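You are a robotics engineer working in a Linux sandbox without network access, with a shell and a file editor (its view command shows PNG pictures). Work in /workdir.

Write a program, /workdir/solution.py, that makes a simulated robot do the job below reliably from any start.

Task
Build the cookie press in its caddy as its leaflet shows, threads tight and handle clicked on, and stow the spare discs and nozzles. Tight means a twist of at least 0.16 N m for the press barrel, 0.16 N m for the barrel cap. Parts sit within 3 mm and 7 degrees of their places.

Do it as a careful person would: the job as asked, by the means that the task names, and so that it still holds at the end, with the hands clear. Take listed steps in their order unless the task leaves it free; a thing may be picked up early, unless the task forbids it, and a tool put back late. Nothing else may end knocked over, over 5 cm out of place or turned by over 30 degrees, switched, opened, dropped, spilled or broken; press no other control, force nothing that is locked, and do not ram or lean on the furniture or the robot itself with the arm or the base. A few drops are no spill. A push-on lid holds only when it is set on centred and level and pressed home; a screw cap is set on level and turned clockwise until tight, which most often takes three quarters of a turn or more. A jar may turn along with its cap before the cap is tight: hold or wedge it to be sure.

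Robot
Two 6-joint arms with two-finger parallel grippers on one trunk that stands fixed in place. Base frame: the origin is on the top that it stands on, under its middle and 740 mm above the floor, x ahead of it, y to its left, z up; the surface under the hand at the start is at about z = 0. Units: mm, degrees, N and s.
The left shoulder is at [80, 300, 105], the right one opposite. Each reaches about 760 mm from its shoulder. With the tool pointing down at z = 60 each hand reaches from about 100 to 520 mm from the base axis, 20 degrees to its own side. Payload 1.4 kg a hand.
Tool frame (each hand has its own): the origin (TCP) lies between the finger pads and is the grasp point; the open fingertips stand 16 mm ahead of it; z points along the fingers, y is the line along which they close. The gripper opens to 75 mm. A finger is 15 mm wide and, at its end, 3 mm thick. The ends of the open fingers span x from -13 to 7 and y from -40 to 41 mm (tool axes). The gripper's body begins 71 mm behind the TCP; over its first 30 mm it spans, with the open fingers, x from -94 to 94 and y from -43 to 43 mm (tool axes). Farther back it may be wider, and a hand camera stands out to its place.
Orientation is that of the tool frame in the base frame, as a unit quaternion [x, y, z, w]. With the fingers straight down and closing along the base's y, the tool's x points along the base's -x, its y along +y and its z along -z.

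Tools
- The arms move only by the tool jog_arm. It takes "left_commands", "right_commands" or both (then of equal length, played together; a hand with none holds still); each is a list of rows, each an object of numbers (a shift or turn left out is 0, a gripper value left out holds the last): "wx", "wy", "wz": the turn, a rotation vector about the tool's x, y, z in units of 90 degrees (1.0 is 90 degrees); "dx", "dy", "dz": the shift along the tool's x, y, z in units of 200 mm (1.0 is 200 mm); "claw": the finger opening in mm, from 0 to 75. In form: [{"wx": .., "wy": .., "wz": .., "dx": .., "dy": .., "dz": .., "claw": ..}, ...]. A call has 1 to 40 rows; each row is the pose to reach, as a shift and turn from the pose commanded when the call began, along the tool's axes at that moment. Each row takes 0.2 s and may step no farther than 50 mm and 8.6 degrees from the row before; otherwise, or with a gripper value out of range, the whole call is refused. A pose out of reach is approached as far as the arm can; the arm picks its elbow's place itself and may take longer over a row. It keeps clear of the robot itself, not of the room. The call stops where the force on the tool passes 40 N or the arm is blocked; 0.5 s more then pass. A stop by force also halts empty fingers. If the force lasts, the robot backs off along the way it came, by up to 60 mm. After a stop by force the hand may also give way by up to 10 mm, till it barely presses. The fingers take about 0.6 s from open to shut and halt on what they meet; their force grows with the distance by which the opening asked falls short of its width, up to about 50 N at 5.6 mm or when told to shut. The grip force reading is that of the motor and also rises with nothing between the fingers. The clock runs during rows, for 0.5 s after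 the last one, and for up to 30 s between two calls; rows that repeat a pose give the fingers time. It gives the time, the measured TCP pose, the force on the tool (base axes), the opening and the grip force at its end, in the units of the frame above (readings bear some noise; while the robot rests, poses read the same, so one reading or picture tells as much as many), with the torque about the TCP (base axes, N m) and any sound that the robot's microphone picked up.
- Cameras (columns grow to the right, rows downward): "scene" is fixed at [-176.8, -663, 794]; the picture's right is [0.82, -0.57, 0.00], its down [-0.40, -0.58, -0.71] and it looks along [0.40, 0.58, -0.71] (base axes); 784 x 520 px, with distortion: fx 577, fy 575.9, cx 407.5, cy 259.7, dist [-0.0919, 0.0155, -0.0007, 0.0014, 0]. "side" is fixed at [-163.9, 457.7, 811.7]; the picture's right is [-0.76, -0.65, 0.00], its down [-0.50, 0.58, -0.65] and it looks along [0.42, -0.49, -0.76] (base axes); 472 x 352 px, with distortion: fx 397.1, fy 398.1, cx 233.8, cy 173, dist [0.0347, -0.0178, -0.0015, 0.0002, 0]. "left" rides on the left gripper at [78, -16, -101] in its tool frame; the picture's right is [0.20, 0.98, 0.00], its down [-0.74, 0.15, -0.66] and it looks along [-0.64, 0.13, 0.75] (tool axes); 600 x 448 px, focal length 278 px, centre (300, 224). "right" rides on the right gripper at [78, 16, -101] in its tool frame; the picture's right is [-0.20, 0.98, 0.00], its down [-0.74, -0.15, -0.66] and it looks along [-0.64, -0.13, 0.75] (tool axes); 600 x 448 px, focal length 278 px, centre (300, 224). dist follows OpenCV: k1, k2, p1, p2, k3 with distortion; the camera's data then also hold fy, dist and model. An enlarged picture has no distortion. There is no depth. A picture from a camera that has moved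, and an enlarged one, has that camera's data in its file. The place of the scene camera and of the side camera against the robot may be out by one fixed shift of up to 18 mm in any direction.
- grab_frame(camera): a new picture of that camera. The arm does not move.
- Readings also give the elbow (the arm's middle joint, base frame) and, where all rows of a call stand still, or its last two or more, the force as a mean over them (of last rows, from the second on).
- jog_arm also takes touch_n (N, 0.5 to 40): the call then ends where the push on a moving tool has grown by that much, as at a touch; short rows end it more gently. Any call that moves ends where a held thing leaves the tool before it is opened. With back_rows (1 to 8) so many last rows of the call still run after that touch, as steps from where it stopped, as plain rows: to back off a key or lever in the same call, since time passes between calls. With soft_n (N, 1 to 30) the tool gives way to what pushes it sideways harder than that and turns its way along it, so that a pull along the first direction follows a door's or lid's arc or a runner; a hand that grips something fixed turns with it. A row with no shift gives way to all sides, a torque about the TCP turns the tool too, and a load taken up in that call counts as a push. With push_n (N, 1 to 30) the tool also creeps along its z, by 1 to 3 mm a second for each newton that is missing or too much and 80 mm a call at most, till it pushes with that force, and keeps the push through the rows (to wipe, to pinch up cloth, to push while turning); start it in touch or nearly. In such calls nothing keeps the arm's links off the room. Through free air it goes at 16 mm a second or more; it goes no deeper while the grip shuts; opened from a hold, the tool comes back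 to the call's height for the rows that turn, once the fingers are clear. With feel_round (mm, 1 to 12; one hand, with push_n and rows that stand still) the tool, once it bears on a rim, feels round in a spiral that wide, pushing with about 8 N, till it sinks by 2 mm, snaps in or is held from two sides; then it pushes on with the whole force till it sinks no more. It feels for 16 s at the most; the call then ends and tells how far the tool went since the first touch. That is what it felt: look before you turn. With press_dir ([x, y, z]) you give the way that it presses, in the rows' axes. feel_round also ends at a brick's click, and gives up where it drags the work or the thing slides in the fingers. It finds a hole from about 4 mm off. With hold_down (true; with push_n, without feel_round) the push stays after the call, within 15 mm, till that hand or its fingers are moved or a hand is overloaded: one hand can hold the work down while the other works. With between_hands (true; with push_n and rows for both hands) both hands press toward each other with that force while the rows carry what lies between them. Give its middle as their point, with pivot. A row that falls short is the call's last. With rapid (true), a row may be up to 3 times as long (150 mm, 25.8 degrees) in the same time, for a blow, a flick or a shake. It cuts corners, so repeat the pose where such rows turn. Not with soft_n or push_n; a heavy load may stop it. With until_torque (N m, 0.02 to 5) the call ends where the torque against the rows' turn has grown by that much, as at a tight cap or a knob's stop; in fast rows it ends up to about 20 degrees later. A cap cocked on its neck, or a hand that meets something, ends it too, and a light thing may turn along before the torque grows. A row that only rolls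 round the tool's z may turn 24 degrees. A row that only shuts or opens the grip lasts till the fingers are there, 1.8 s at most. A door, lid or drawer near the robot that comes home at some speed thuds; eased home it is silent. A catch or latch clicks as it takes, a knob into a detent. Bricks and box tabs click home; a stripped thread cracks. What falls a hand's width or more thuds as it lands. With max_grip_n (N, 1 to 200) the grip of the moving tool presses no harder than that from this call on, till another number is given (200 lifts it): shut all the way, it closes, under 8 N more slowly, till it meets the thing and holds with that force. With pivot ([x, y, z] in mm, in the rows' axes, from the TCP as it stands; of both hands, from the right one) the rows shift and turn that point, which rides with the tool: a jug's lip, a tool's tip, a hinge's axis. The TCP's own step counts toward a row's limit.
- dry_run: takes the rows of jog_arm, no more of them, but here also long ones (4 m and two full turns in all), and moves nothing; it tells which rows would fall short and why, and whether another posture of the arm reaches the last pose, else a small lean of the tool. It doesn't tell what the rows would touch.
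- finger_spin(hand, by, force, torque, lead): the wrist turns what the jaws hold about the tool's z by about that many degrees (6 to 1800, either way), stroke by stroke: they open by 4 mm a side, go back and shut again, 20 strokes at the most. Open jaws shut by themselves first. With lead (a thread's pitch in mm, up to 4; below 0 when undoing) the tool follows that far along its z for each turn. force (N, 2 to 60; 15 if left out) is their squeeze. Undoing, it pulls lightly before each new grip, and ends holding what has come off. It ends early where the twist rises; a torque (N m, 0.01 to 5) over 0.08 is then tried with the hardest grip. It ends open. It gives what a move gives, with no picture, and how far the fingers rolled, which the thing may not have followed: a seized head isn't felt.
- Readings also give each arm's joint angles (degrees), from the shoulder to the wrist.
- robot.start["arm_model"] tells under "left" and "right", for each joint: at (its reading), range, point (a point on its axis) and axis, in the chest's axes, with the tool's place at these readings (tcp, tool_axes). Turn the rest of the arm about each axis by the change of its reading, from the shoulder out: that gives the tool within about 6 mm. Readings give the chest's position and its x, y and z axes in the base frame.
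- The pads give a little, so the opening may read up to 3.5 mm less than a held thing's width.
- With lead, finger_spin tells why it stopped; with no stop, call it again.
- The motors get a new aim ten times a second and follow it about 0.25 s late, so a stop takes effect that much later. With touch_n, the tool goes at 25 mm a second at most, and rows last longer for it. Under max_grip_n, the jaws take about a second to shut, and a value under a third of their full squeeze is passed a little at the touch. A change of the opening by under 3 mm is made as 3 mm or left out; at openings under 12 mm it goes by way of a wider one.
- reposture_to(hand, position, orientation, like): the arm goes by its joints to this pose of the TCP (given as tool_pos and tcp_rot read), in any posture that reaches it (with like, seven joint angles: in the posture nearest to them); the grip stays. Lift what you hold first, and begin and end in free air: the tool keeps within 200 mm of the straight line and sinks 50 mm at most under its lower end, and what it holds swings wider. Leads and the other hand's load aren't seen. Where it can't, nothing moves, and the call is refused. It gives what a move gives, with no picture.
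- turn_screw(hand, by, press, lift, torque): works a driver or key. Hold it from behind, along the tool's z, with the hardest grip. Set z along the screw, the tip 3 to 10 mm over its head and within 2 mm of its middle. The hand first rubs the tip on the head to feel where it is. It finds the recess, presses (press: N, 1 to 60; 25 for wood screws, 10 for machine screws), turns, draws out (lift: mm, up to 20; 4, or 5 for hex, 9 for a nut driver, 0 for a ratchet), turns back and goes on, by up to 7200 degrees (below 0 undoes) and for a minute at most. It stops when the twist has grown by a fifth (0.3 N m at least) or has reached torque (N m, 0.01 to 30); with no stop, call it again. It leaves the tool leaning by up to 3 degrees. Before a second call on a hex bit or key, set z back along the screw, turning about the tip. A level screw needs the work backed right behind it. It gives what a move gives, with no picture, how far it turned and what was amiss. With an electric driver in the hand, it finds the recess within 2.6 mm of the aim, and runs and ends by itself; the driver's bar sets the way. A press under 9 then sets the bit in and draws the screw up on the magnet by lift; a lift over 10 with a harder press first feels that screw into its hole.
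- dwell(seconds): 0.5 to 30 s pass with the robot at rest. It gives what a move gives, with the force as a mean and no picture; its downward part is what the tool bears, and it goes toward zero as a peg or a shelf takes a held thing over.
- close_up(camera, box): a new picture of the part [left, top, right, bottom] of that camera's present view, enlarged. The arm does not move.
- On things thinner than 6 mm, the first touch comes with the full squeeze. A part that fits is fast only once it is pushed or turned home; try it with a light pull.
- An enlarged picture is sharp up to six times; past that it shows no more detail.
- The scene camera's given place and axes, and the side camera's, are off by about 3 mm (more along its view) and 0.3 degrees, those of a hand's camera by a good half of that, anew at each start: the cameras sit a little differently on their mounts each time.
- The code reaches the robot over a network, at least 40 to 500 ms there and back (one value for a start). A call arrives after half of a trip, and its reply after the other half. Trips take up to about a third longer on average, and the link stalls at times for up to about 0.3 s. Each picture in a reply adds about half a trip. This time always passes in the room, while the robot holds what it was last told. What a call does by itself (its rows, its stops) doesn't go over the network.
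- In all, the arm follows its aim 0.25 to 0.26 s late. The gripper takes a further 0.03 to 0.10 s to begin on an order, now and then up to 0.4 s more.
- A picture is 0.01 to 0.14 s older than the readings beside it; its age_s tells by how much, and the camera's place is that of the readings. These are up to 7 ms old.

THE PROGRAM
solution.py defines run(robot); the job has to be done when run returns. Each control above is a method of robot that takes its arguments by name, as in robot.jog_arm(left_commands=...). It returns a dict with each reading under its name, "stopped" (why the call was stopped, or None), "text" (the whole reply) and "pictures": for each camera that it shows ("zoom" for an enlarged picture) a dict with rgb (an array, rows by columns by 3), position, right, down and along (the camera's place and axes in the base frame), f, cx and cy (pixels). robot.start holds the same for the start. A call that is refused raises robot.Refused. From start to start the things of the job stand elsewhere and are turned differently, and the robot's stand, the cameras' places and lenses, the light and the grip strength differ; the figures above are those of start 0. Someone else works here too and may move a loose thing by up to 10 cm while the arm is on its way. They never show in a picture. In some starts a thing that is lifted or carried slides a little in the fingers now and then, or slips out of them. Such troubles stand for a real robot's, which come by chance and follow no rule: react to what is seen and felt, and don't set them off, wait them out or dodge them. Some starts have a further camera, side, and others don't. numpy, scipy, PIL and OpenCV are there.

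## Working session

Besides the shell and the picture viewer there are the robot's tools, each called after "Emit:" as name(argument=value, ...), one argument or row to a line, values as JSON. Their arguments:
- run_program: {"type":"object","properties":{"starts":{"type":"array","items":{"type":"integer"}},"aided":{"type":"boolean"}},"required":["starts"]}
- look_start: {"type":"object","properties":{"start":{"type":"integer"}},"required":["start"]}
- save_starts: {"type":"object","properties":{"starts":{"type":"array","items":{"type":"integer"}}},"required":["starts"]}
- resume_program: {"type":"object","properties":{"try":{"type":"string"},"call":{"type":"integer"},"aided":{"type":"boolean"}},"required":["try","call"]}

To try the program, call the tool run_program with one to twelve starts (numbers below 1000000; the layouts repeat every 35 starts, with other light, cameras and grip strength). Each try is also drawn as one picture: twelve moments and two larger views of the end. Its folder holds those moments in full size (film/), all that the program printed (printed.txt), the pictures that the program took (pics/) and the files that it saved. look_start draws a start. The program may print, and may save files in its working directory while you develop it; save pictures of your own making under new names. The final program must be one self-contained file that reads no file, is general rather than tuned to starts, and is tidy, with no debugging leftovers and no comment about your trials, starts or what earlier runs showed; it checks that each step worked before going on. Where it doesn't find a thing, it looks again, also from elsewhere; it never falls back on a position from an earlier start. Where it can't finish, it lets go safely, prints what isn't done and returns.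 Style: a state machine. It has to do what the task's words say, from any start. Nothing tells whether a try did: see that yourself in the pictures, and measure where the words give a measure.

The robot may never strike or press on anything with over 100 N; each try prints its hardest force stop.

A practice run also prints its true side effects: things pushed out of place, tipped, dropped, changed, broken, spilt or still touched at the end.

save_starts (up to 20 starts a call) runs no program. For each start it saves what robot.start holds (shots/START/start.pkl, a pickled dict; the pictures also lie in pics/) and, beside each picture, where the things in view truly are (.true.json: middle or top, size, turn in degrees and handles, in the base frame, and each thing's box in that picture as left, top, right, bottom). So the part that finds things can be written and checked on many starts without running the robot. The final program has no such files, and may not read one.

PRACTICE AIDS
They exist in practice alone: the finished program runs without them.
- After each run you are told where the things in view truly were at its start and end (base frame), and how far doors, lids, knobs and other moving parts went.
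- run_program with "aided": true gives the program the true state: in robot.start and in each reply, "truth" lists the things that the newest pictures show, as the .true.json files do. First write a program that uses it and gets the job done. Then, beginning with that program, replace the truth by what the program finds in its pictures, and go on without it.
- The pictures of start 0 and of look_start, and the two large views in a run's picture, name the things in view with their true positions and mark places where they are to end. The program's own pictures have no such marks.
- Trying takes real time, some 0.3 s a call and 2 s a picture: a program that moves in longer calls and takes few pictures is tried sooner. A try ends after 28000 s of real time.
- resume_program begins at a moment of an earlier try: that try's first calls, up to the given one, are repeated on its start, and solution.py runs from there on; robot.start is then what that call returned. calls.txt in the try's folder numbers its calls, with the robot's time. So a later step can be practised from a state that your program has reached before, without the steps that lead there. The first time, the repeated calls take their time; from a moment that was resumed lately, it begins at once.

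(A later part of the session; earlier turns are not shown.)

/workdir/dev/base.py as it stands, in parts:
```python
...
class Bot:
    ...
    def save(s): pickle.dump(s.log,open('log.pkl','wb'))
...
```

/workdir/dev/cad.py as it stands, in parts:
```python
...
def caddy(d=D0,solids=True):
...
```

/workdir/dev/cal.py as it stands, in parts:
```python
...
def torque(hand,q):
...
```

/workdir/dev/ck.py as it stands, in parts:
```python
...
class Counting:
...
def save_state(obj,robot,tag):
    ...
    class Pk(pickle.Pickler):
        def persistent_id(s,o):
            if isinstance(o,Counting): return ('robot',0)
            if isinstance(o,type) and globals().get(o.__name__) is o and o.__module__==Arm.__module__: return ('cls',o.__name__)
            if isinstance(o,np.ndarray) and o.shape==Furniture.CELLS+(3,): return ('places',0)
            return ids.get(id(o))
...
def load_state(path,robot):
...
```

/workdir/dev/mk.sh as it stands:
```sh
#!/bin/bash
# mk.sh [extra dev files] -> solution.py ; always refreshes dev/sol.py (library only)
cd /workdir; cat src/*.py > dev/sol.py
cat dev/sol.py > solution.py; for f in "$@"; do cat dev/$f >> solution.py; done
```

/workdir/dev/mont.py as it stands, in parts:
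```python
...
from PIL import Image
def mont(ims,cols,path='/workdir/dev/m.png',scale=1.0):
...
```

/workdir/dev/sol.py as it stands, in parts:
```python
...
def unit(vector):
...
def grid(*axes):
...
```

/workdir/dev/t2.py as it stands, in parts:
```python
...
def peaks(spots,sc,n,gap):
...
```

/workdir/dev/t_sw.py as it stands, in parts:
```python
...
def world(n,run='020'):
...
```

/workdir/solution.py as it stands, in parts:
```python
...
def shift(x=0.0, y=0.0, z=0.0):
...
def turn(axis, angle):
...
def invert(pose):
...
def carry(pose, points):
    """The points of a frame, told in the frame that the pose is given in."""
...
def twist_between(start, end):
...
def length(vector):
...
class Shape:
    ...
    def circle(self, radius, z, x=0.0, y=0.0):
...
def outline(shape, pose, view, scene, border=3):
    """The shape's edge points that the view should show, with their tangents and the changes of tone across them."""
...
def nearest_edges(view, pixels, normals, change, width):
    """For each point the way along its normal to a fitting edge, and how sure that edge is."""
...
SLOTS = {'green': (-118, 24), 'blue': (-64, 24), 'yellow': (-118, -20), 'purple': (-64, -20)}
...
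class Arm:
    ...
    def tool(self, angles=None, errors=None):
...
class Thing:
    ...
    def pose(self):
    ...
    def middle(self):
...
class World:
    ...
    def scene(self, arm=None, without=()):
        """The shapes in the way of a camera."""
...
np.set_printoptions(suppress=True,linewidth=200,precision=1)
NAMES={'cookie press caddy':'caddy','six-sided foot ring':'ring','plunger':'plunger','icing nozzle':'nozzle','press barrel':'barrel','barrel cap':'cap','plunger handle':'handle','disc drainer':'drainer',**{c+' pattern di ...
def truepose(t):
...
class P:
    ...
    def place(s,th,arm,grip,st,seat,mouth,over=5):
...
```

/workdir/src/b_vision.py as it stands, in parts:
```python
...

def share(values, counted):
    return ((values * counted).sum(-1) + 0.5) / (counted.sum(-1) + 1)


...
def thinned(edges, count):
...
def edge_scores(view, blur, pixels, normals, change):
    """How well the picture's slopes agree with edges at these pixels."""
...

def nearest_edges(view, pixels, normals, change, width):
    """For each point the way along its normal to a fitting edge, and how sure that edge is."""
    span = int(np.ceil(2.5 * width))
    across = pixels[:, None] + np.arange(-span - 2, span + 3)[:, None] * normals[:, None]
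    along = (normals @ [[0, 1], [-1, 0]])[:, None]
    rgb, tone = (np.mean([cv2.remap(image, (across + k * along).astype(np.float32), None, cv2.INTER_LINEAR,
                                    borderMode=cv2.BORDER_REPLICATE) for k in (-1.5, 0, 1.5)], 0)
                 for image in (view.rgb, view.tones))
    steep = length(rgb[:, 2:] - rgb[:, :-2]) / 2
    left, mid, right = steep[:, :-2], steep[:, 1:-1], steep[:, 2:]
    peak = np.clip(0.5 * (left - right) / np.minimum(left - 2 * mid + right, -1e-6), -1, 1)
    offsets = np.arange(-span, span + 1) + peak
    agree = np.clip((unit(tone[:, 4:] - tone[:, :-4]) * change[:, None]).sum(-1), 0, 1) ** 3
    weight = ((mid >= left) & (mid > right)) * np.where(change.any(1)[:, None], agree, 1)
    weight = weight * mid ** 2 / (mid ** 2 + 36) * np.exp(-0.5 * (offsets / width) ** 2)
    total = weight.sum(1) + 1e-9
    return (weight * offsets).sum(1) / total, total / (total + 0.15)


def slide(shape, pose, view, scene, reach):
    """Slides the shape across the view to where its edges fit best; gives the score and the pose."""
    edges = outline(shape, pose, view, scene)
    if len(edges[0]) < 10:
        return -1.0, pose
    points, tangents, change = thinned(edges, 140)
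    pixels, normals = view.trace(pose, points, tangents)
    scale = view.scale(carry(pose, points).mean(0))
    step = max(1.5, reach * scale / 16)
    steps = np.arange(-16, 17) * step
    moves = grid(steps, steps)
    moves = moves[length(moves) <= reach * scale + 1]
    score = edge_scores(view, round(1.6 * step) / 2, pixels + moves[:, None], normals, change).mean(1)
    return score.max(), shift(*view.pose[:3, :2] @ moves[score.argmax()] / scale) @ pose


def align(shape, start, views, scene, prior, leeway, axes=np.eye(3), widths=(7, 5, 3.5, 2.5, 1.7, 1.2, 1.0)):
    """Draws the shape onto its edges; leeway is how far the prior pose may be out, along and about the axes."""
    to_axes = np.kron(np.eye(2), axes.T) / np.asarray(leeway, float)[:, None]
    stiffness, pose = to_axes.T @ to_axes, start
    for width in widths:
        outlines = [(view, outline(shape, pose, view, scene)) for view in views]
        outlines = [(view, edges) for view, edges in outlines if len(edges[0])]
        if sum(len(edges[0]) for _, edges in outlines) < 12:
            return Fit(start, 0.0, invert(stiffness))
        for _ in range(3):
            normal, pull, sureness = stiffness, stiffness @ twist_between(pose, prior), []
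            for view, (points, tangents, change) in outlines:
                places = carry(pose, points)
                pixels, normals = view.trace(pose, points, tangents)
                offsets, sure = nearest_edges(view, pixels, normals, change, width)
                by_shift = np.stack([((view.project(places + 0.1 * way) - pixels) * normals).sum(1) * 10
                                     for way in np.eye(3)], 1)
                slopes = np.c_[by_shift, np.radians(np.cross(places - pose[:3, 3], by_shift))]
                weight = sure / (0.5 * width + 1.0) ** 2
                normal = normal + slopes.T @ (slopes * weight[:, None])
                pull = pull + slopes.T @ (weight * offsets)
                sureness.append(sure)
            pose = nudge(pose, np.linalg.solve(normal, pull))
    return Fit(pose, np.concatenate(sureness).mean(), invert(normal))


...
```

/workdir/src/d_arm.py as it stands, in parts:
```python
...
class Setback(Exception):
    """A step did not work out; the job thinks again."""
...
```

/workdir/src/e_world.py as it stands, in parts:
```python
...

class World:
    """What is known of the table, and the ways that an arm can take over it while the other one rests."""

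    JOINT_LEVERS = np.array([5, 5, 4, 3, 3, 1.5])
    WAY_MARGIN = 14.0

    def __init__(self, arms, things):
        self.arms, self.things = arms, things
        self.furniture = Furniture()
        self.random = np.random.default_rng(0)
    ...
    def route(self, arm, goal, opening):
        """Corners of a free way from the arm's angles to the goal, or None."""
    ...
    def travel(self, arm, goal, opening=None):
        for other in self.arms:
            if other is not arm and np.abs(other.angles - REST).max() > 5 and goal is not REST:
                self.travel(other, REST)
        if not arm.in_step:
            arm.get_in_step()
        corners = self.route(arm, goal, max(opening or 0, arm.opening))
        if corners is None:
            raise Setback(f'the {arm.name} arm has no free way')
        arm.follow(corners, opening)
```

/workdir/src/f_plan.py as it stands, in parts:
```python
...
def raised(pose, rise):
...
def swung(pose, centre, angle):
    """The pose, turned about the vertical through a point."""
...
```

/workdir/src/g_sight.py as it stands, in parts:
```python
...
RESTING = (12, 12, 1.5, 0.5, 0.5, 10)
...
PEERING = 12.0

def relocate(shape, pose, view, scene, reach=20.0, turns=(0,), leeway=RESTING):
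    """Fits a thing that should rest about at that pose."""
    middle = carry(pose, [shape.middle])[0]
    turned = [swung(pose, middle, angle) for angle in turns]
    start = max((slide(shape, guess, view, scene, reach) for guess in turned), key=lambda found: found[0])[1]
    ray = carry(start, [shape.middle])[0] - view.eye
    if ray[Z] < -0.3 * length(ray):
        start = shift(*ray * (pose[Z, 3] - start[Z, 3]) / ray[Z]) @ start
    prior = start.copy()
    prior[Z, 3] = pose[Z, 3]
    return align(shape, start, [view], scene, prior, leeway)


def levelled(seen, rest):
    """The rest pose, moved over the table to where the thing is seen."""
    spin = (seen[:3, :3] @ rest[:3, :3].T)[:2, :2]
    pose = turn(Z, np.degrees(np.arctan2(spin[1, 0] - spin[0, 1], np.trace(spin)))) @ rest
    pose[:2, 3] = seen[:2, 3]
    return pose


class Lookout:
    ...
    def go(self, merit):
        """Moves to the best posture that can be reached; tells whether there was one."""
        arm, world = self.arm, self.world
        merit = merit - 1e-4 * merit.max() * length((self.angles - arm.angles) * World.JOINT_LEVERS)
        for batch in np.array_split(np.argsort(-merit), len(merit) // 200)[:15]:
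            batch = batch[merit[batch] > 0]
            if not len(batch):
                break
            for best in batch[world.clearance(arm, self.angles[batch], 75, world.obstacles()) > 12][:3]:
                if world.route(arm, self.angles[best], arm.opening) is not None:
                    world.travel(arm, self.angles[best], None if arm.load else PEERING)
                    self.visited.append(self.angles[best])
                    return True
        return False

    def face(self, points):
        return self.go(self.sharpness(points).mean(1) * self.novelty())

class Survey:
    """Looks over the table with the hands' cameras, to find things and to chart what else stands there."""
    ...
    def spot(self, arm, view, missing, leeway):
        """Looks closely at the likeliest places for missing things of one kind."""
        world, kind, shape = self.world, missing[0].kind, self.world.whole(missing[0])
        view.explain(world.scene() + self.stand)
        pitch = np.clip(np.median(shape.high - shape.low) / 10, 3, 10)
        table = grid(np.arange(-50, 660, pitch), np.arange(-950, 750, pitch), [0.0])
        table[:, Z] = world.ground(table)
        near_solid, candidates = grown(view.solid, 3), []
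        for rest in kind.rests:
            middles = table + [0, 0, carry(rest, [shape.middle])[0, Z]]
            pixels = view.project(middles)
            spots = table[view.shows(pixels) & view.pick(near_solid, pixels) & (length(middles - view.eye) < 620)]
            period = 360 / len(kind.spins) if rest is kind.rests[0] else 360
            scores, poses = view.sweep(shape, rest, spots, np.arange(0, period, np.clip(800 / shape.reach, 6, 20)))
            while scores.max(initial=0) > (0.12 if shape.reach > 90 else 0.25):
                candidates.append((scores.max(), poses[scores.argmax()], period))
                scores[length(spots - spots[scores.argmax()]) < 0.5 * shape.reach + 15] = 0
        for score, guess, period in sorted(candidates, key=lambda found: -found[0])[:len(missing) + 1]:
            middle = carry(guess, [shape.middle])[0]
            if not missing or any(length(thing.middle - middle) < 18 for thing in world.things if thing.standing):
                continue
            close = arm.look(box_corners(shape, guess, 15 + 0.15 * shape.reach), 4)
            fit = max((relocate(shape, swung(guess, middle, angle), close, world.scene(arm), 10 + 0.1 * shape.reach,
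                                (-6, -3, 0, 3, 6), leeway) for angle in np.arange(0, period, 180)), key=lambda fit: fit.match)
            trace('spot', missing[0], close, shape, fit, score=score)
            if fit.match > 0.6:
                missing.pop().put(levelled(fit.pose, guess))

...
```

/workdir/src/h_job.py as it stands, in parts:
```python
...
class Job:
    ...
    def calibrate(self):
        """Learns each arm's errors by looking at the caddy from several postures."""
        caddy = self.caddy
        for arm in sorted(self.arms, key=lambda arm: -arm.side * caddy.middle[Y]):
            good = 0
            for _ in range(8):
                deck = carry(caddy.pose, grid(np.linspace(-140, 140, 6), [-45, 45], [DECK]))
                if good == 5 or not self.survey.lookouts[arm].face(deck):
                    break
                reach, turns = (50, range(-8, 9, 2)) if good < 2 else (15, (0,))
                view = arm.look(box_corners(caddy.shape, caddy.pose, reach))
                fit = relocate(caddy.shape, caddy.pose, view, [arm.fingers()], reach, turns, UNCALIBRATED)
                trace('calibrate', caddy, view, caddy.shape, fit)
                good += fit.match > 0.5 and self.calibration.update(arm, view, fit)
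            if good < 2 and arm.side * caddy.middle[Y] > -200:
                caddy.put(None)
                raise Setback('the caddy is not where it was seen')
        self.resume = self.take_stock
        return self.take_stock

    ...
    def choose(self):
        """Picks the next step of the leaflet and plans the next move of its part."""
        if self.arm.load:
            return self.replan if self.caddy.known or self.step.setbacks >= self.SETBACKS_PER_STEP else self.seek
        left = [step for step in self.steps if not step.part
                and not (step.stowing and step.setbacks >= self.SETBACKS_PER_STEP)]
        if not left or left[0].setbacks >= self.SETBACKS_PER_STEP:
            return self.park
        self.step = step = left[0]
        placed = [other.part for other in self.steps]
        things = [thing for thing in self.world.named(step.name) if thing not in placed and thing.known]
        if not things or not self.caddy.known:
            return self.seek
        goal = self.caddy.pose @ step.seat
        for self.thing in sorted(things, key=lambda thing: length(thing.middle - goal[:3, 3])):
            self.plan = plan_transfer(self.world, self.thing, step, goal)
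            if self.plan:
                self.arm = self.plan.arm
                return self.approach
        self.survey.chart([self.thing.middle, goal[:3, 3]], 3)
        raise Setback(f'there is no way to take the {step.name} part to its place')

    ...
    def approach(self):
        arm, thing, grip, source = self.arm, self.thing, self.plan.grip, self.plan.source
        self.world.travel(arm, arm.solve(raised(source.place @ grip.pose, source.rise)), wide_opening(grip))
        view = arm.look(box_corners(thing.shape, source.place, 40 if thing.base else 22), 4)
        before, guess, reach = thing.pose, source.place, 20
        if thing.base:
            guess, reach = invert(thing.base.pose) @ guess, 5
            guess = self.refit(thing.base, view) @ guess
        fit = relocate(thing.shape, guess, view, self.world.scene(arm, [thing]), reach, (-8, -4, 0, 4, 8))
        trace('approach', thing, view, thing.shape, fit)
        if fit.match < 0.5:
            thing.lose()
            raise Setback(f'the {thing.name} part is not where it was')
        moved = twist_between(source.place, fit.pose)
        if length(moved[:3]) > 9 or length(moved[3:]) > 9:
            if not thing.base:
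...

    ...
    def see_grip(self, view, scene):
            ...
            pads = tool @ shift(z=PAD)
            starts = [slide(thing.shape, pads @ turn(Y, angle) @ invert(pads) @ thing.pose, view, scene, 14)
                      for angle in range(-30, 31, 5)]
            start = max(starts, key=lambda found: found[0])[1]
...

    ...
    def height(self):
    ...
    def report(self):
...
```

```bash
cd /workdir/dev; cat > trace.py <<'E'

import time
from PIL import Image
np.set_printoptions(suppress=True,linewidth=200,precision=1)
NAMES={'cookie press caddy':'caddy','six-sided foot ring':'ring','plunger':'plunger','icing nozzle':'nozzle','press barrel':'barrel','barrel cap':'cap','plunger handle':'handle','disc drainer':'drainer',**{c+' pattern disc':c for c in('red',*SLOTS)}}
class T: n=0; log=None; robot=None; job=None; C=None; t0=time.time(); saved=0
def say(*a):
    print(T.robot.n,*a,file=T.log,flush=True)
def shot(tag,v,sh,pose,scene):
    im=(255*(np.clip(v.rgb,0,255)/255)**0.7).astype(np.uint8)
    P,n,e=outline(sh,pose,v,scene)
    if len(P):
        uv,n=v.trace(pose,P,n)
        for p,ok in zip(uv,nearest_edges(v,uv,n,e,0.8)[1]>0.5): cv2.circle(im,tuple((p*8).round().astype(int)),8,(0,255,0) if ok else (255,0,255),-1,cv2.LINE_AA,3)
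    cv2.putText(im,f'{T.n} {tag}',(5,18),0,0.6,(0,0,255),2); Image.fromarray(im).save(f'd{T.n:03d}.jpg',quality=85); T.n+=1
def versus(thing,pose):
    tr=(T.robot.last or {}).get('truth') or []; job=T.job
    for t in tr:
        if NAMES.get(t['name'])=='caddy': T.C=shift(*t['centre'][:2])@turn(Z,t['yaw'])
    if T.C is None or not job.caddy.known: return ''
    D=job.caddy.pose@invert(T.C); m=carry(pose,[thing.shape.middle])[0]
    c=[(m-carry(D,[t['centre']])[0],t) for t in tr if NAMES.get(t['name'])==thing.name]
    if not c: return 'no truth'
    d,t=min(c,key=lambda x:length(x[0])); return f"err {d} tilt {t['tilt']} incaddy {carry(invert(T.C),[t['centre']])[0]}"
def trace(kind,*a,**k):
    if kind=='state':
        job,state=a; T.job=job; say('==',state.__name__,job.step.name,f"t={(T.robot.last or T.robot.start).get('time_s')} real={time.time()-T.t0:.0f}")
        if state.__name__=='approach': p=job.plan; say('   plan',job.thing.name,p.arm.name,'lean',p.grip.lean,'final' if p.final else f'stop {p.target.place[:3,3]}',round(p.cost),'from',p.source.place[:3,3])
        if state.__name__ in('choose','take_stock') and T.robot.n>T.saved and KEEP: T.saved=T.robot.n; save_state(job,T.robot,state.__name__+'_'+job.step.name)
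    elif kind=='grasp':
        job=a[0]; say('   grasp',job.arm.opening,twist_between(job.tool,job.arm.tool()))
    elif kind=='down':
        job=a[0]; say('   down',a[1],twist_between(job.tool,job.arm.tool()),job.arm.force,job.arm.reading.get('heard') or '')
    elif kind=='stroke':
        job=a[0]; say('   stroke',np.round(a[1:]),'z',round(job.height(),1),'Tz',round(job.arm.torque[2],2),(job.arm.reading['stopped'] or '')[-30:],job.arm.reading.get('heard') or '')
    else:
        thing,v,sh,fit=a; job=T.job; scene=k.get('scene') or job.world.scene(job.arm if kind in('approach','check','refit') else None,[thing])
        extra=f"score {k['score']:.2f} at {fit.pose[:3,3]}" if 'score' in k else f"off {twist_between(k['seat'],fit.pose)}" if 'seat' in k else f"moved {twist_between(thing.pose,fit.pose)[:3 if kind=='approach' else 6]}"
        say(f'   [{T.n}]',kind,thing.name,f'm={fit.match:.2f}',extra,versus(thing,fit.pose) if thing.name not in('caddy','drainer') else ''); shot(kind+' '+thing.name,v,sh,fit.pose,scene)
_print=print
def print(*a,**k):
    if 'file' not in k and T.log:
        say('!!',*a)
        if str(a[0]).startswith('CHECK'): return
        r=T.robot.last or {}
        if r.get('stopped'): say('!! stopped:',r['stopped'],r.get('heard'))
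    _print(*a,**k)
KEEP=True; RESUME=None; UNTIL=None
def run(robot):
    T.robot=robot=Counting(robot); T.log=open('log.txt','w')
    if RESUME:
        job=load_state(RESUME,robot); T.saved=robot.n; state=getattr(job,RESUME.split('ck_')[1].split('_',1)[1].rstrip('*').rsplit('_',1)[0])
    else: job=Job(robot); state=job.wake
    if UNTIL: UNTIL(job)
    job.run(state); job.report()
E
cat > u1.py <<'E'
def UNTIL(job):
    def stop():
        say([(t.name,t.middle.round()) if t.known else (t.name,None) for t in job.world.things]); return None
    job.choose=stop
    stop.__name__='stop'
KEEP=False
_ts=Job.take_stock
def take_stock(self):
    nxt=_ts(self); del self.choose; self.resume=self.choose; save_state(self,T.robot,'choose_green'); print('missing',[t.name for t in self.world.things if not t.known]); return nxt
Job.take_stock=take_stock
_ov=Survey.overview
def overview(self,arm):
    v=_ov(self,arm); im=v.rgb.astype(np.uint8); im[~v.clear]//=3; Image.fromarray(im).save(f'w{T.robot.n:03d}.jpg'); say('  overview',arm.name,arm.angles.round()); return v
Survey.overview=overview
E
sed -i "s/if isinstance(o,np.ndarray) and o.shape==Furniture.CELLS+(3,): return ('places',0)/if isinstance(o,np.ndarray) and o.dtype==np.float32 and o.ndim==2 and o.shape[1]==3 and len(o)>100000: return ('places',0)/; s/if p\[0\]=='places': return .*/if p[0]=='places': return Furniture().places/" ck.py
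cd ..; dev/mk.sh ck.py trace.py u1.py; python -c "
import ast;ast.parse(open('solution.py').read())"; python -m pyflakes solution.py 2>/dev/null | head
```

```text
(no output)
```

Emit:
run_program(
  starts=[4,19],
  aided=true,
)

```text
start 4: the program ran to its end; ended at 234 s after 83 calls; force stops 0; side effects: none; picture: runs/021_start4/film.png
truly, at the start (base frame, mm): cookie press caddy middle [294.0, 6.0, 14.0], turned -87.0 degrees; six-sided foot ring middle [140.0, 41.0, 14.0], turned -119.0 degrees; red pattern disc middle [350.0, 259.0, 18.0], turned -90.0 degrees; green pattern disc middle [445.0, 227.0, 26.0], turned -90.0 degrees; blue pattern disc middle [399.0, 287.0, 26.0], turned -90.0 degrees; yellow pattern disc middle [400.0, 227.0, 26.0], turned -90.0 degrees; purple pattern disc middle [444.0, 287.0, 26.0], turned -90.0 degrees; plunger middle [412.0, -255.0, 80.0], turned 55.0 degrees; icing nozzle middle [200.0, 396.0, 20.0], turned -176.0 degrees; icing nozzle middle [346.0, 360.0, 20.0], turned -57.0 degrees; icing nozzle middle [401.0, 116.0, 20.0], turned -39.0 degrees; icing nozzle middle [380.0, -35.0, 20.0], turned -82.0 degrees; press barrel middle [446.0, -160.0, 25.0], turned 179.0 degrees; barrel cap middle [173.0, -106.0, 9.0], turned 86.0 degrees; plunger handle middle [172.0, -227.0, 14.0], turned -172.0 degrees; disc drainer middle [395.0, 259.0, 10.0], turned -90.0 degrees
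truly, at the end (base frame, mm): cookie press caddy middle [294.0, 6.0, 14.0], turned -87.0 degrees; six-sided foot ring middle [140.0, 41.0, 14.0], turned -119.0 degrees; red pattern disc middle [350.0, 259.0, 18.0], turned -90.0 degrees; green pattern disc middle [445.0, 227.0, 26.0], turned -90.0 degrees; blue pattern disc middle [399.0, 287.0, 26.0], turned -90.0 degrees; yellow pattern disc middle [400.0, 227.0, 26.0], turned -90.0 degrees; purple pattern disc middle [444.0, 287.0, 26.0], turned -90.0 degrees; plunger middle [412.0, -255.0, 80.0], turned 55.0 degrees; icing nozzle middle [200.0, 396.0, 20.0], turned -176.0 degrees; icing nozzle middle [346.0, 360.0, 20.0], turned -57.0 degrees; icing nozzle middle [401.0, 116.0, 20.0], turned -39.0 degrees; icing nozzle middle [380.0, -35.0, 20.0], turned -82.0 degrees; press barrel middle [446.0, -160.0, 25.0], turned 179.0 degrees; barrel cap middle [173.0, -106.0, 9.0], turned 86.0 degrees; plunger handle middle [172.0, -227.0, 14.0], turned -172.0 degrees; square post middle [370.0, 570.0, 93.0], turned -90.0 degrees
missing ['barrel']
Not done: green, blue, yellow, purple, nozzle, nozzle, nozzle, nozzle, ring, red, barrel, plunger, cap, handle

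start 19: the program ran to its end; ended at 169 s after 63 calls; force stops 0; side effects: none; picture: runs/021_start19/film.png
truly, at the start (base frame, mm): cookie press caddy middle [333.0, 199.0, 14.0], turned -87.0 degrees; six-sided foot ring middle [240.0, -226.0, 14.0], turned -133.0 degrees; red pattern disc middle [327.0, 482.0, 18.0], turned -89.0 degrees; green pattern disc middle [422.0, 452.0, 26.0], turned -89.0 degrees; blue pattern disc middle [376.0, 511.0, 26.0], turned -89.0 degrees; yellow pattern disc middle [377.0, 451.0, 26.0], turned -89.0 degrees; purple pattern disc middle [421.0, 512.0, 26.0], turned -89.0 degrees; plunger middle [220.0, -69.0, 80.0], turned -96.0 degrees; icing nozzle middle [257.0, 585.0, 20.0], turned 88.0 degrees; icing nozzle middle [73.0, 521.0, 20.0], turned 124.0 degrees; icing nozzle middle [157.0, 305.0, 20.0], turned 116.0 degrees; icing nozzle middle [169.0, 214.0, 20.0], turned -156.0 degrees; press barrel middle [163.0, 91.0, 25.0], turned 163.0 degrees; barrel cap middle [380.0, -143.0, 9.0], turned 134.0 degrees; plunger handle middle [515.0, -59.0, 14.0], turned -33.0 degrees; screw knob middle [230.0, 770.0, 14.0], turned -90.0 degrees
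truly, at the end (base frame, mm): cookie press caddy middle [333.0, 199.0, 14.0], turned -87.0 degrees; six-sided foot ring middle [240.0, -226.0, 14.0], turned -133.0 degrees; red pattern disc middle [327.0, 482.0, 18.0], turned -89.0 degrees; green pattern disc middle [422.0, 452.0, 26.0], turned -89.0 degrees; blue pattern disc middle [376.0, 511.0, 26.0], turned -89.0 degrees; yellow pattern disc middle [377.0, 451.0, 26.0], turned -89.0 degrees; purple pattern disc middle [421.0, 512.0, 26.0], turned -89.0 degrees; plunger middle [220.0, -69.0, 80.0], turned -96.0 degrees; icing nozzle middle [257.0, 585.0, 20.0], turned 88.0 degrees; icing nozzle middle [73.0, 521.0, 20.0], turned 124.0 degrees; icing nozzle middle [157.0, 305.0, 20.0], turned 116.0 degrees; icing nozzle middle [169.0, 214.0, 20.0], turned -156.0 degrees; press barrel middle [163.0, 91.0, 25.0], turned 163.0 degrees; barrel cap middle [380.0, -143.0, 9.0], turned 134.0 degrees; plunger handle middle [515.0, -59.0, 14.0], turned -33.0 degrees; pot ring middle [273.0, -488.0, 9.0], turned -90.0 degrees
missing []
Not done: green, blue, yellow, purple, nozzle, nozzle, nozzle, nozzle, ring, red, barrel, plunger, cap, handle
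```

```bash
cd /workdir/runs; cut -c1-130 021_start4/log.txt; echo; cut -c1-130 021_start19/log.txt | grep -v calibrate; ls -la 021_start4/*.pkl
```

```text
0 == wake green t=0.0 real=1
4 == find_caddy green t=8.2 real=9
6   overview left [ 79. -16.  86.  70.  86.  69.]
7    [0] spot caddy m=0.81 score 0.29 at [284.8   6.1  -1.9] 
7 == calibrate green t=None real=28
9    [1] calibrate caddy m=0.74 moved [ 4.4 -2.8  2.5 -1.3  0.2  0. ] 
11    [2] calibrate caddy m=0.65 moved [-4.7  2.3  1.1  0.5 -0.3 -0.3] 
13    [3] calibrate caddy m=0.73 moved [-1.3 -1.9  0.1 -0.4 -0.6 -0.4] 
15    [4] calibrate caddy m=0.71 moved [-0.1  0.3  0.5 -0.  -0.2 -0.1] 
17    [5] calibrate caddy m=0.71 moved [ 1.1 -2.1 -0.1 -0.3 -0.5 -0. ] 
20    [6] calibrate caddy m=0.69 moved [-1.2  6.5  9.8  0.5 -2.1  2.5] 
22    [7] calibrate caddy m=0.70 moved [ 1.2  0.4 -0.9  0.2 -0.3  0. ] 
24    [8] calibrate caddy m=0.70 moved [ 5.7  1.9 -0.   0.7 -1.1 -0.3] 
26    [9] calibrate caddy m=0.70 moved [ 3.5  4.4 -3.   1.  -0.8  0.5] 
28    [10] calibrate caddy m=0.77 moved [-1.   3.3  3.4  0.3 -0.1 -0.1] 
28 == take_stock green t=None real=106
30   overview right [ 15. -24.  94.  77.  43.  92.]
31    [11] spot drainer m=0.74 score 0.20 at [393.9 256.2   2.5] 
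32    [12] spot cap m=0.48 score 0.56 at [140.3  42.1   0.5] err [-26.8 146.2   0.5] tilt 0 incaddy [ 105.5 -126.7    9. ]
33    [13] spot cap m=0.44 score 0.55 at [ 170.6 -108.1    0.2] err [ 3.5 -4.   0.2] tilt 0 incaddy [ 105.5 -126.7    9. ]
34    [14] spot ring m=0.76 score 0.64 at [137.2  42.9   1.8] err [ 1.  -0.5  1.8] tilt 0 incaddy [ -43. -152.   14.]
35    [15] spot handle m=0.67 score 0.27 at [ 165.2 -226.1   -0.8] err [ 0.9 -1.  -1.3] tilt 0 incaddy [ 226.3 -134.    14. ]
36    [16] spot barrel m=0.53 score 0.66 at [ 169.8 -107.4    0.2] err [-268.8   54.    37.7] tilt 93 incaddy [173.7 143.1  25. ]
37    [17] spot barrel m=0.32 score 0.26 at [ 213.2 -195.8   27.2] err [-251.1   23.5   -0.9] tilt 93 incaddy [173.7 143.1  25. ]
38    [18] spot nozzle m=0.79 score 0.62 at [399.5 115.6  -0.2] err [ 1.2  1.1 -0.2] tilt 0 incaddy [-104.2  112.6   20. ]
40   overview right [-18. -15.  88.  74.  55.  94.]
41    [19] spot cap m=0.77 score 0.57 at [ 168.6 -105.7    0.7] err [ 1.5 -1.6  0.7] tilt 0 incaddy [ 105.5 -126.7    9. ]
42    [20] spot plunger m=0.79 score 0.49 at [ 405.3 -257.9    1.6] err [ 1.2 -1.4  1.6] tilt 0 incaddy [266.8 104.2  80. ]
43    [21] spot nozzle m=0.81 score 0.50 at [377.3 -36.2   0.1] err [2.2 0.1 0.1] tilt 0 incaddy [45.4 83.7 20. ]
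44    [22] spot nozzle m=0.25 score 0.32 at [ 121.2 -422.9    0.1] err [-253.8 -386.8    0.1] tilt 0 incaddy [45.4 83.7 20. ]
46   overview right [58. 13. 60. 82. 44. 82.]
47    [23] spot nozzle m=0.81 score 0.60 at [197.8 398.8  -0.4] err [-3.7  1.4 -0.4] tilt 0 incaddy [-394.4  -73.5   20. ]
48    [24] spot nozzle m=0.80 score 0.60 at [342.7 361.2  -0.4] err [-4.2  1.8 -0.4] tilt 0 incaddy [-350.8   70.5   20. ]
51   overview left [ 65.  17.  47.  77.  95. -48.]
53   overview left [-14.  -5.  87.  73.  57.  97.]
55   overview left [-106.  -20.   94.   80.   70.   95.]
58   overview left [ 91.  12.  59.  67. 114. -37.]
61   overview right [-48. -18.  82.  80.  85.  95.]
64   overview left [  5. -43. 116.  78. 121. -99.]
67   overview right [-59. -27. 104.  76.  52.  84.]
68    [25] spot barrel m=0.55 score 0.26 at [ 502.1 -180.9   28.3] err [  0.8 -11.6   0.4] tilt 93 incaddy [173.7 143.1  25. ]
70   overview right [-82. -35. 103.  80.  78.  94.]
72   overview right [106. -36.  99.  76.  72.  92.]
74   overview right [ 46. -43. 108.  80.  45.  98.]
76   overview right [ 61. -17.  87.  72.  44.  95.]
78   overview right [ 82.   3.  76.  82. 132. -85.]
81   overview left [ 39.  27.  51.  78. 106.   9.]
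83   overview left [-18. -44. 103.  68.  99.  91.]
83 !! CHECKPOINT choose_green call 83
83 !! missing ['barrel']
83 == stop green t=None real=313
83 [('caddy', array([290.,   6.,  14.])), ('drainer', array([394., 256.,  11.])), ('cap', array([ 169., -106.,    9.])), ('ring', 
83 !! Not done: green, blue, yellow, purple, nozzle, nozzle, nozzle, nozzle, ring, red, barrel, plunger, cap, handle

0 == wake green t=0.0 real=1
4 == find_caddy green t=11.7 real=14
6   overview left [ 78. -16.  86.  70.  85.  69.]
7    [0] spot caddy m=0.81 score 0.31 at [337.6 190.    8.5] 
28 == take_stock green t=None real=104
30   overview right [ 46. -43. 108.  79.  45.  99.]
31    [11] spot drainer m=0.14 score 0.13 at [146.2  70.9   0.3] 
32    [12] spot barrel m=0.83 score 0.49 at [214.2  68.8  28.2] err [ 0.4 -2.6 -0.2] tilt 93 incaddy [  99.  -175.4   25. ]
33    [13] spot nozzle m=0.80 score 0.61 at [162.5 210.7  -0.6] err [ 1.5 -3.  -0.6] tilt 0 incaddy [ -23.6 -163.    20. ]
34    [14] spot nozzle m=0.80 score 0.50 at [151.3 300.8  -0.7] err [ 2.  -3.9 -0.7] tilt 0 incaddy [-115.1 -170.2   20. ]
37   overview left [36.  5. 85. 52. 44. 96.]
38    [15] spot cap m=0.46 score 0.56 at [ 227.6 -235.1   -0.9] err [-143.2  -91.1   -0.9] tilt 0 incaddy [344.  29.   9.]
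39    [16] spot ring m=0.70 score 0.65 at [ 229.5 -226.3   -0.4] err [-1.1  0.2 -0.4] tilt 0 incaddy [ 419.6 -115.1   14. ]
40    [17] spot plunger m=0.83 score 0.51 at [210.9 -68.9   1.5] err [-0.5  0.6  1.5] tilt 0 incaddy [ 261.7 -126.9   80. ]
42   overview left [-19. -44. 103.  68.  97.  91.]
43    [18] spot drainer m=0.72 score 0.52 at [363.6 479.9  -1.6] 
44    [19] spot nozzle m=0.83 score 0.65 at [250.5 583.6  -0.8] err [ 0.6 -0.9 -0.8] tilt 0 incaddy [-389.4  -55.7   20. ]
45    [20] spot nozzle m=0.80 score 0.63 at [ 66.3 521.3  -0.4] err [ 0.5  0.4 -0.4] tilt 0 incaddy [-335.2 -242.8   20. ]
47   overview left [  1. -14.  98.  83.  46.  87.]
48    [21] spot cap m=0.85 score 0.87 at [ 369.5 -145.4   -0.9] err [-1.4 -1.5 -0.9] tilt 0 incaddy [344.  29.   9.]
49    [22] spot handle m=0.67 score 0.72 at [505.2 -63.   -1.5] err [-1.  -2.6 -2. ] tilt 0 incaddy [267.2 168.2  14. ]
52   overview right [ 82.   3.  76.  82. 132. -85.]
55   overview left [-16.  -1. 118.  69. 137. -95.]
58   overview right [ 46.  -2.  81.  74. 101.  88.]
61   overview left [ -0. -36. 128.  80.  62.  77.]
63   overview left [-106.  -20.   95.   80.   70.   95.]
63 !! CHECKPOINT choose_green call 63
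63 !! missing []
63 == stop green t=None real=233
63 [('caddy', array([325., 198.,  14.])), ('drainer', array([364., 480.,  11.])), ('cap', array([ 370., -145.,    9.])), ('ring', 
63 !! Not done: green, blue, yellow, purple, nozzle, nozzle, nozzle, nozzle, ring, red, barrel, plunger, cap, handle
-rw-r--r-- 1 agent agent 19337582 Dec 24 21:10 021_start4/ck_83_choose_green.pkl
```

```bash
cd /workdir/dev; python - <<'E'
from mont import *
d='/workdir/runs/021_start4/'
mont([np.array(Image.open(d+f)) for f in ('w030.jpg','w040.jpg','w061.jpg','d013.jpg','d025.jpg','d015.jpg')],3,scale=0.85)
E
```

```text
(no output)
```

View /workdir/dev/m.png

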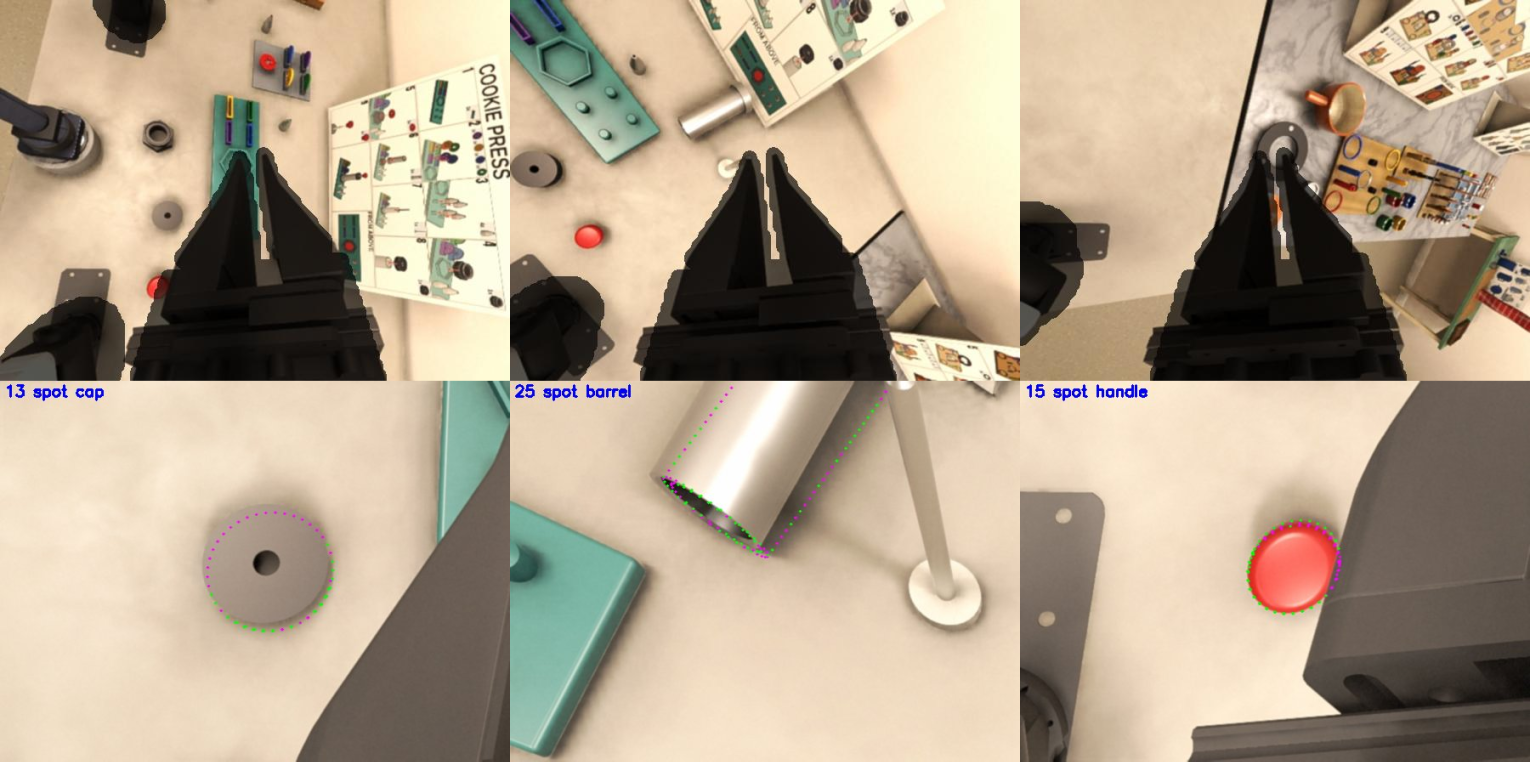

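```bash
cd /workdir; df -h . | tail -1; python - <<'E'
p='src/b_vision.py'; s=open(p).read()
i=s.index('def nearest_edges'); j=s.index('def align(')
s=s[:i]+'''def nearest_edges(view, pixels, normals, change, width):
    """For each point the way along its normal to a fitting crisp edge, and how sure that edge is."""
    span = int(np.ceil(2.5 * width))
    across = pixels[:, None] + np.arange(-span - 5, span + 6)[:, None] * normals[:, None]
    along = (normals @ [[0, 1], [-1, 0]])[:, None]
    rgb, tone = (np.mean([cv2.remap(image, (across + k * along).astype(np.float32), None, cv2.INTER_LINEAR,
                                    borderMode=cv2.BORDER_REPLICATE) for k in (-1.5, 0, 1.5)], 0)
                 for image in (view.rgb, view.tones))
    steep = length(rgb[:, 2:] - rgb[:, :-2]) / 2
    left, mid, right = steep[:, 3:-5], steep[:, 4:-4], steep[:, 5:-3]
    crisp = np.maximum(mid - np.minimum(steep[:, :-8], steep[:, 8:]), 0)
    peak = np.clip(0.5 * (left - right) / np.minimum(left - 2 * mid + right, -1e-6), -1, 1)
    offsets = np.arange(-span, span + 1) + peak
    agree = np.clip((unit(tone[:, 7:-3] - tone[:, 3:-7]) * change[:, None]).sum(-1), 0, 1) ** 3
    weight = ((mid >= left) & (mid > right)) * np.where(change.any(1)[:, None], agree, 1)
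    weight = weight * crisp ** 2 / (crisp ** 2 + 30) * np.exp(-0.5 * (offsets / width) ** 2)
    total = weight.sum(1) + 1e-9
    return (weight * offsets).sum(1) / total, total / (total + 0.15)


def slide(shape, pose, view, scene, reach, count=1):
    """Slides the shape across the view to where its edges fit best; gives pairs of score and pose."""
    edges = outline(shape, pose, view, scene)
    if len(edges[0]) < 10:
        return [(-1.0, pose)]
    points, tangents, change = thinned(edges, 140)
    pixels, normals = view.trace(pose, points, tangents)
    scale = view.scale(carry(pose, points).mean(0))
    step = max(1.5, reach * scale / 16)
    steps = np.arange(-16, 17) * step
    moves = grid(steps, steps)
    moves = moves[length(moves) <= reach * scale + 1]
    scores = edge_scores(view, round(1.4 * step) / 2, pixels + moves[:, None], normals, change).mean(1)
    return [(scores[best], shift(*view.pose[:3, :2] @ moves[best] / scale) @ pose)
            for best in peaks(scores, moves, 2.5 * step, count)]


'''+s[j:]
s=s.replace('''def share(values''','''def peaks(scores, places, apart, count):
    """The indices of the best scores whose places lie apart."""
    left, found = np.argsort(-scores), []
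    while len(left) and len(found) < count:
        found.append(left[0])
        left = left[length(places[left] - places[left[0]]) > apart]
    return found


def share(values''')
open(p,'w').write(s)
p='src/g_sight.py'; s=open(p).read()
i=s.index('def relocate'); j=s.index('def levelled')
s=s[:i]+'''def relocate(shape, pose, view, scene, reach=20.0, turns=(0,), leeway=RESTING):
    """Fits a thing that should rest about at that pose."""
    middle, count = carry(pose, [shape.middle])[0], 1 if shape.reach > 90 else 4
    starts = [found for angle in turns for found in slide(shape, swung(pose, middle, angle), view, scene, reach, count)]
    fits = []
    for best in peaks(np.array([score for score, _ in starts]), np.array([start[:3, 3] for _, start in starts]), 2, count):
        start = starts[best][1]
        ray = carry(start, [shape.middle])[0] - view.eye
        if ray[Z] < -0.3 * length(ray):
            start = shift(*ray * (pose[Z, 3] - start[Z, 3]) / ray[Z]) @ start
        fits.append(align(shape, start, [view], scene, raised(start, pose[Z, 3] - start[Z, 3]), leeway))
    return max(fits, key=lambda fit: fit.match)


'''+s[j:]
s=s.replace('''            while scores.max(initial=0) > (0.12 if shape.reach > 90 else 0.25):
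                candidates.append((scores.max(), poses[scores.argmax()], period))
                scores[length(spots - spots[scores.argmax()]) < 0.5 * shape.reach + 15] = 0
''','''            candidates += [(scores[best], poses[best], period) for best in peaks(scores, spots, 0.5 * shape.reach + 15, 5)
                           if scores[best] > np.interp(shape.reach, [30, 100], [0.25, 0.13])]
''')
s=s.replace("(-6, -3, 0, 3, 6), leeway)","(-5, 0, 5) if period > 15 else (0,), leeway)")
s=s.replace('''                if world.route(arm, self.angles[best], arm.opening) is not None:
                    world.travel(arm, self.angles[best], None if arm.load else PEERING)
                    self.visited.append(self.angles[best])
                    return True
''','''                try:
                    world.travel(arm, self.angles[best], None if arm.load else PEERING)
                except NoWay:
                    continue
                self.visited.append(self.angles[best])
                return True
''')
open(p,'w').write(s)
p='src/e_world.py'; s=open(p).read()
s=s.replace("raise Setback(f'the {arm.name} arm has no free way')","raise NoWay(f'the {arm.name} arm has no free way')")
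s=s.replace("class World:\n",'''class NoWay(Setback):
    """No free way was found, and the arm has not moved."""


class World:
''')
open(p,'w').write(s)
p='src/h_job.py'; s=open(p).read()
s=s.replace("thing.pose, view, scene, 14)\n","thing.pose, view, scene, 14)[0]\n")
s=s.replace("reach, (-8, -4, 0, 4, 8))","reach, (-6, 0, 6) if thing.name in ('ring', 'barrel') else (0,))")
open(p,'w').write(s)
p='dev/trace.py'; s=open(p).read()
s=s.replace("shot(kind+' '+thing.name,v,sh,fit.pose,scene)","""dump(kind,thing,v,fit,k); shot(kind+' '+thing.name,v,sh,fit.pose,scene)""")
s=s.replace("def trace(kind","""def dump(kind,thing,v,fit,k):
    job=T.job; pic=dict(T.robot.last['pictures']['zoom']); pic['rgb']=cv2.imencode('.png',pic['rgb'])[1]
    arm=min(job.arms,key=lambda a:length((a.tool()@a.lens)[:3,3]-v.eye))
    pickle.dump(dict(kind=kind,name=thing.name,pic=pic,cam=v.pose,fit=tuple(fit),tool=arm.tool(),opening=arm.opening,truth=T.robot.last.get('truth'),C=T.C,seat=k.get('seat'),
      things=[(t.name,t.pose if t.known else None,t is thing,t.base.name if t.base else None) for t in job.world.things]),open(f'd{T.n:03d}.pkl','wb'))
def trace(kind""")
s=s.replace("T.saved=T.robot.n; save_state","T.saved=T.robot.n; slim(job); save_state")
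s=s.replace("KEEP=True;","""def slim(job):
    for L in job.survey.lookouts.values():
        for k in('rgb','tones','hues','lattice_rays'): L.view.__dict__.pop(k,None)
    F=job.world.furniture; F.field=np.minimum(F.field,150)
KEEP=True;""")
open(p,'w').write(s)
E
dev/mk.sh ck.py trace.py
```

```text
/dev/vda        252G  2.6G   79G   4% /
```

Emit:
run_program(
  starts=[4,19],
  aided=true,
)

```text
start 4: the program ran to its end; ended at 1460 s after 657 calls; force stops 0; side effects: none; picture: runs/022_start4/film.png
truly, at the start (base frame, mm): cookie press caddy middle [294.0, 6.0, 14.0], turned -87.0 degrees; six-sided foot ring middle [140.0, 41.0, 14.0], turned -119.0 degrees; red pattern disc middle [350.0, 259.0, 18.0], turned -90.0 degrees; green pattern disc middle [445.0, 227.0, 26.0], turned -90.0 degrees; blue pattern disc middle [399.0, 287.0, 26.0], turned -90.0 degrees; yellow pattern disc middle [400.0, 227.0, 26.0], turned -90.0 degrees; purple pattern disc middle [444.0, 287.0, 26.0], turned -90.0 degrees; plunger middle [412.0, -255.0, 80.0], turned 55.0 degrees; icing nozzle middle [200.0, 396.0, 20.0], turned -176.0 degrees; icing nozzle middle [346.0, 360.0, 20.0], turned -57.0 degrees; icing nozzle middle [401.0, 116.0, 20.0], turned -39.0 degrees; icing nozzle middle [380.0, -35.0, 20.0], turned -82.0 degrees; press barrel middle [446.0, -160.0, 25.0], turned 179.0 degrees; barrel cap middle [173.0, -106.0, 9.0], turned 86.0 degrees; plunger handle middle [172.0, -227.0, 14.0], turned -172.0 degrees; disc drainer middle [395.0, 259.0, 10.0], turned -90.0 degrees
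truly, at the end (base frame, mm): cookie press caddy middle [294.0, 6.0, 14.0], turned -87.0 degrees; six-sided foot ring middle [277.0, 24.0, 53.0], turned -114.0 degrees; red pattern disc middle [266.0, 31.0, 49.0], turned -83.0 degrees; green pattern disc middle [444.0, 227.0, 26.0], turned -90.0 degrees; blue pattern disc middle [316.0, 73.0, 34.0], turned 93.0 degrees; yellow pattern disc middle [268.0, 121.0, 34.0], turned -87.0 degrees; purple pattern disc middle [272.0, 71.0, 34.0], turned 93.0 degrees; plunger middle [412.0, -255.0, 80.0], turned 55.0 degrees; icing nozzle middle [278.0, -110.0, 34.0], turned 51.0 degrees; icing nozzle middle [323.0, -107.0, 34.0], turned -138.0 degrees; icing nozzle middle [275.0, -62.0, 34.0], turned -6.0 degrees; icing nozzle middle [321.0, -59.0, 34.0], turned -85.0 degrees; press barrel middle [222.0, 60.0, 36.0], turned 60.0 degrees; barrel cap middle [173.0, -106.0, 9.0], turned 86.0 degrees; plunger handle middle [172.0, -227.0, 14.0], turned -172.0 degrees; disc drainer middle [394.0, 259.0, 10.0], turned -90.0 degrees
Setback: the green part is not where it was
Setback: the drainer is not where it was
Setback: the drainer is not where it was
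Setback: the caddy is not where it was
Setback: the right arm cannot reach there
Setback: the barrel was not gripped again
Setback: there is no way to take the barrel part to its place
Setback: there is no way to take the barrel part to its place
Setback: there is no way to take the barrel part to its place
Setback: there is no way to take the barrel part to its place
Setback: there is no way to take the barrel part to its place
Setback: there is no way to take the barrel part to its place
Not done: green, barrel, plunger, cap, handle

start 19: the program ran to its end; ended at 1552 s after 677 calls; force stops 0; side effects: none; picture: runs/022_start19/film.png
truly, at the start (base frame, mm): cookie press caddy middle [333.0, 199.0, 14.0], turned -87.0 degrees; six-sided foot ring middle [240.0, -226.0, 14.0], turned -133.0 degrees; red pattern disc middle [327.0, 482.0, 18.0], turned -89.0 degrees; green pattern disc middle [422.0, 452.0, 26.0], turned -89.0 degrees; blue pattern disc middle [376.0, 511.0, 26.0], turned -89.0 degrees; yellow pattern disc middle [377.0, 451.0, 26.0], turned -89.0 degrees; purple pattern disc middle [421.0, 512.0, 26.0], turned -89.0 degrees; plunger middle [220.0, -69.0, 80.0], turned -96.0 degrees; icing nozzle middle [257.0, 585.0, 20.0], turned 88.0 degrees; icing nozzle middle [73.0, 521.0, 20.0], turned 124.0 degrees; icing nozzle middle [157.0, 305.0, 20.0], turned 116.0 degrees; icing nozzle middle [169.0, 214.0, 20.0], turned -156.0 degrees; press barrel middle [163.0, 91.0, 25.0], turned 163.0 degrees; barrel cap middle [380.0, -143.0, 9.0], turned 134.0 degrees; plunger handle middle [515.0, -59.0, 14.0], turned -33.0 degrees; screw knob middle [230.0, 770.0, 14.0], turned -90.0 degrees
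truly, at the end (base frame, mm): cookie press caddy middle [330.0, 201.0, 14.0], turned -93.0 degrees; six-sided foot ring middle [322.0, 207.0, 50.0], turned 88.0 degrees; red pattern disc middle [310.0, 208.0, 47.0], turned 86.0 degrees; purple pattern disc middle [417.0, 512.0, 26.0], turned -89.0 degrees; plunger middle [220.0, -69.0, 80.0], turned -96.0 degrees; icing nozzle middle [349.0, 86.0, 34.0], turned -97.0 degrees; icing nozzle middle [303.0, 88.0, 34.0], turned -28.0 degrees; icing nozzle middle [306.0, 136.0, 34.0], turned -51.0 degrees; icing nozzle middle [352.0, 134.0, 34.0], turned 174.0 degrees; press barrel middle [257.0, 211.0, 35.0], turned 115.0 degrees; barrel cap middle [380.0, -143.0, 9.0], turned 134.0 degrees; plunger handle middle [515.0, -59.0, 14.0], turned -33.0 degrees; pot ring middle [273.0, -488.0, 9.0], turned -90.0 degrees; fondue pot lid middle [125.0, -485.0, 18.0], turned -90.0 degrees; disc drainer middle [368.0, 483.0, 10.0], turned -89.0 degrees; cookie press leaflet middle [602.0, 221.0, 133.0], turned -89.0 degrees
Setback: the purple part is not where it was
Setback: the left arm cannot reach there
Setback: the left arm cannot reach there
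Setback: the left arm cannot reach there
Setback: the barrel was not gripped again
Setback: the barrel part is not where it was
Not done: purple, barrel, plunger, cap, handle
```

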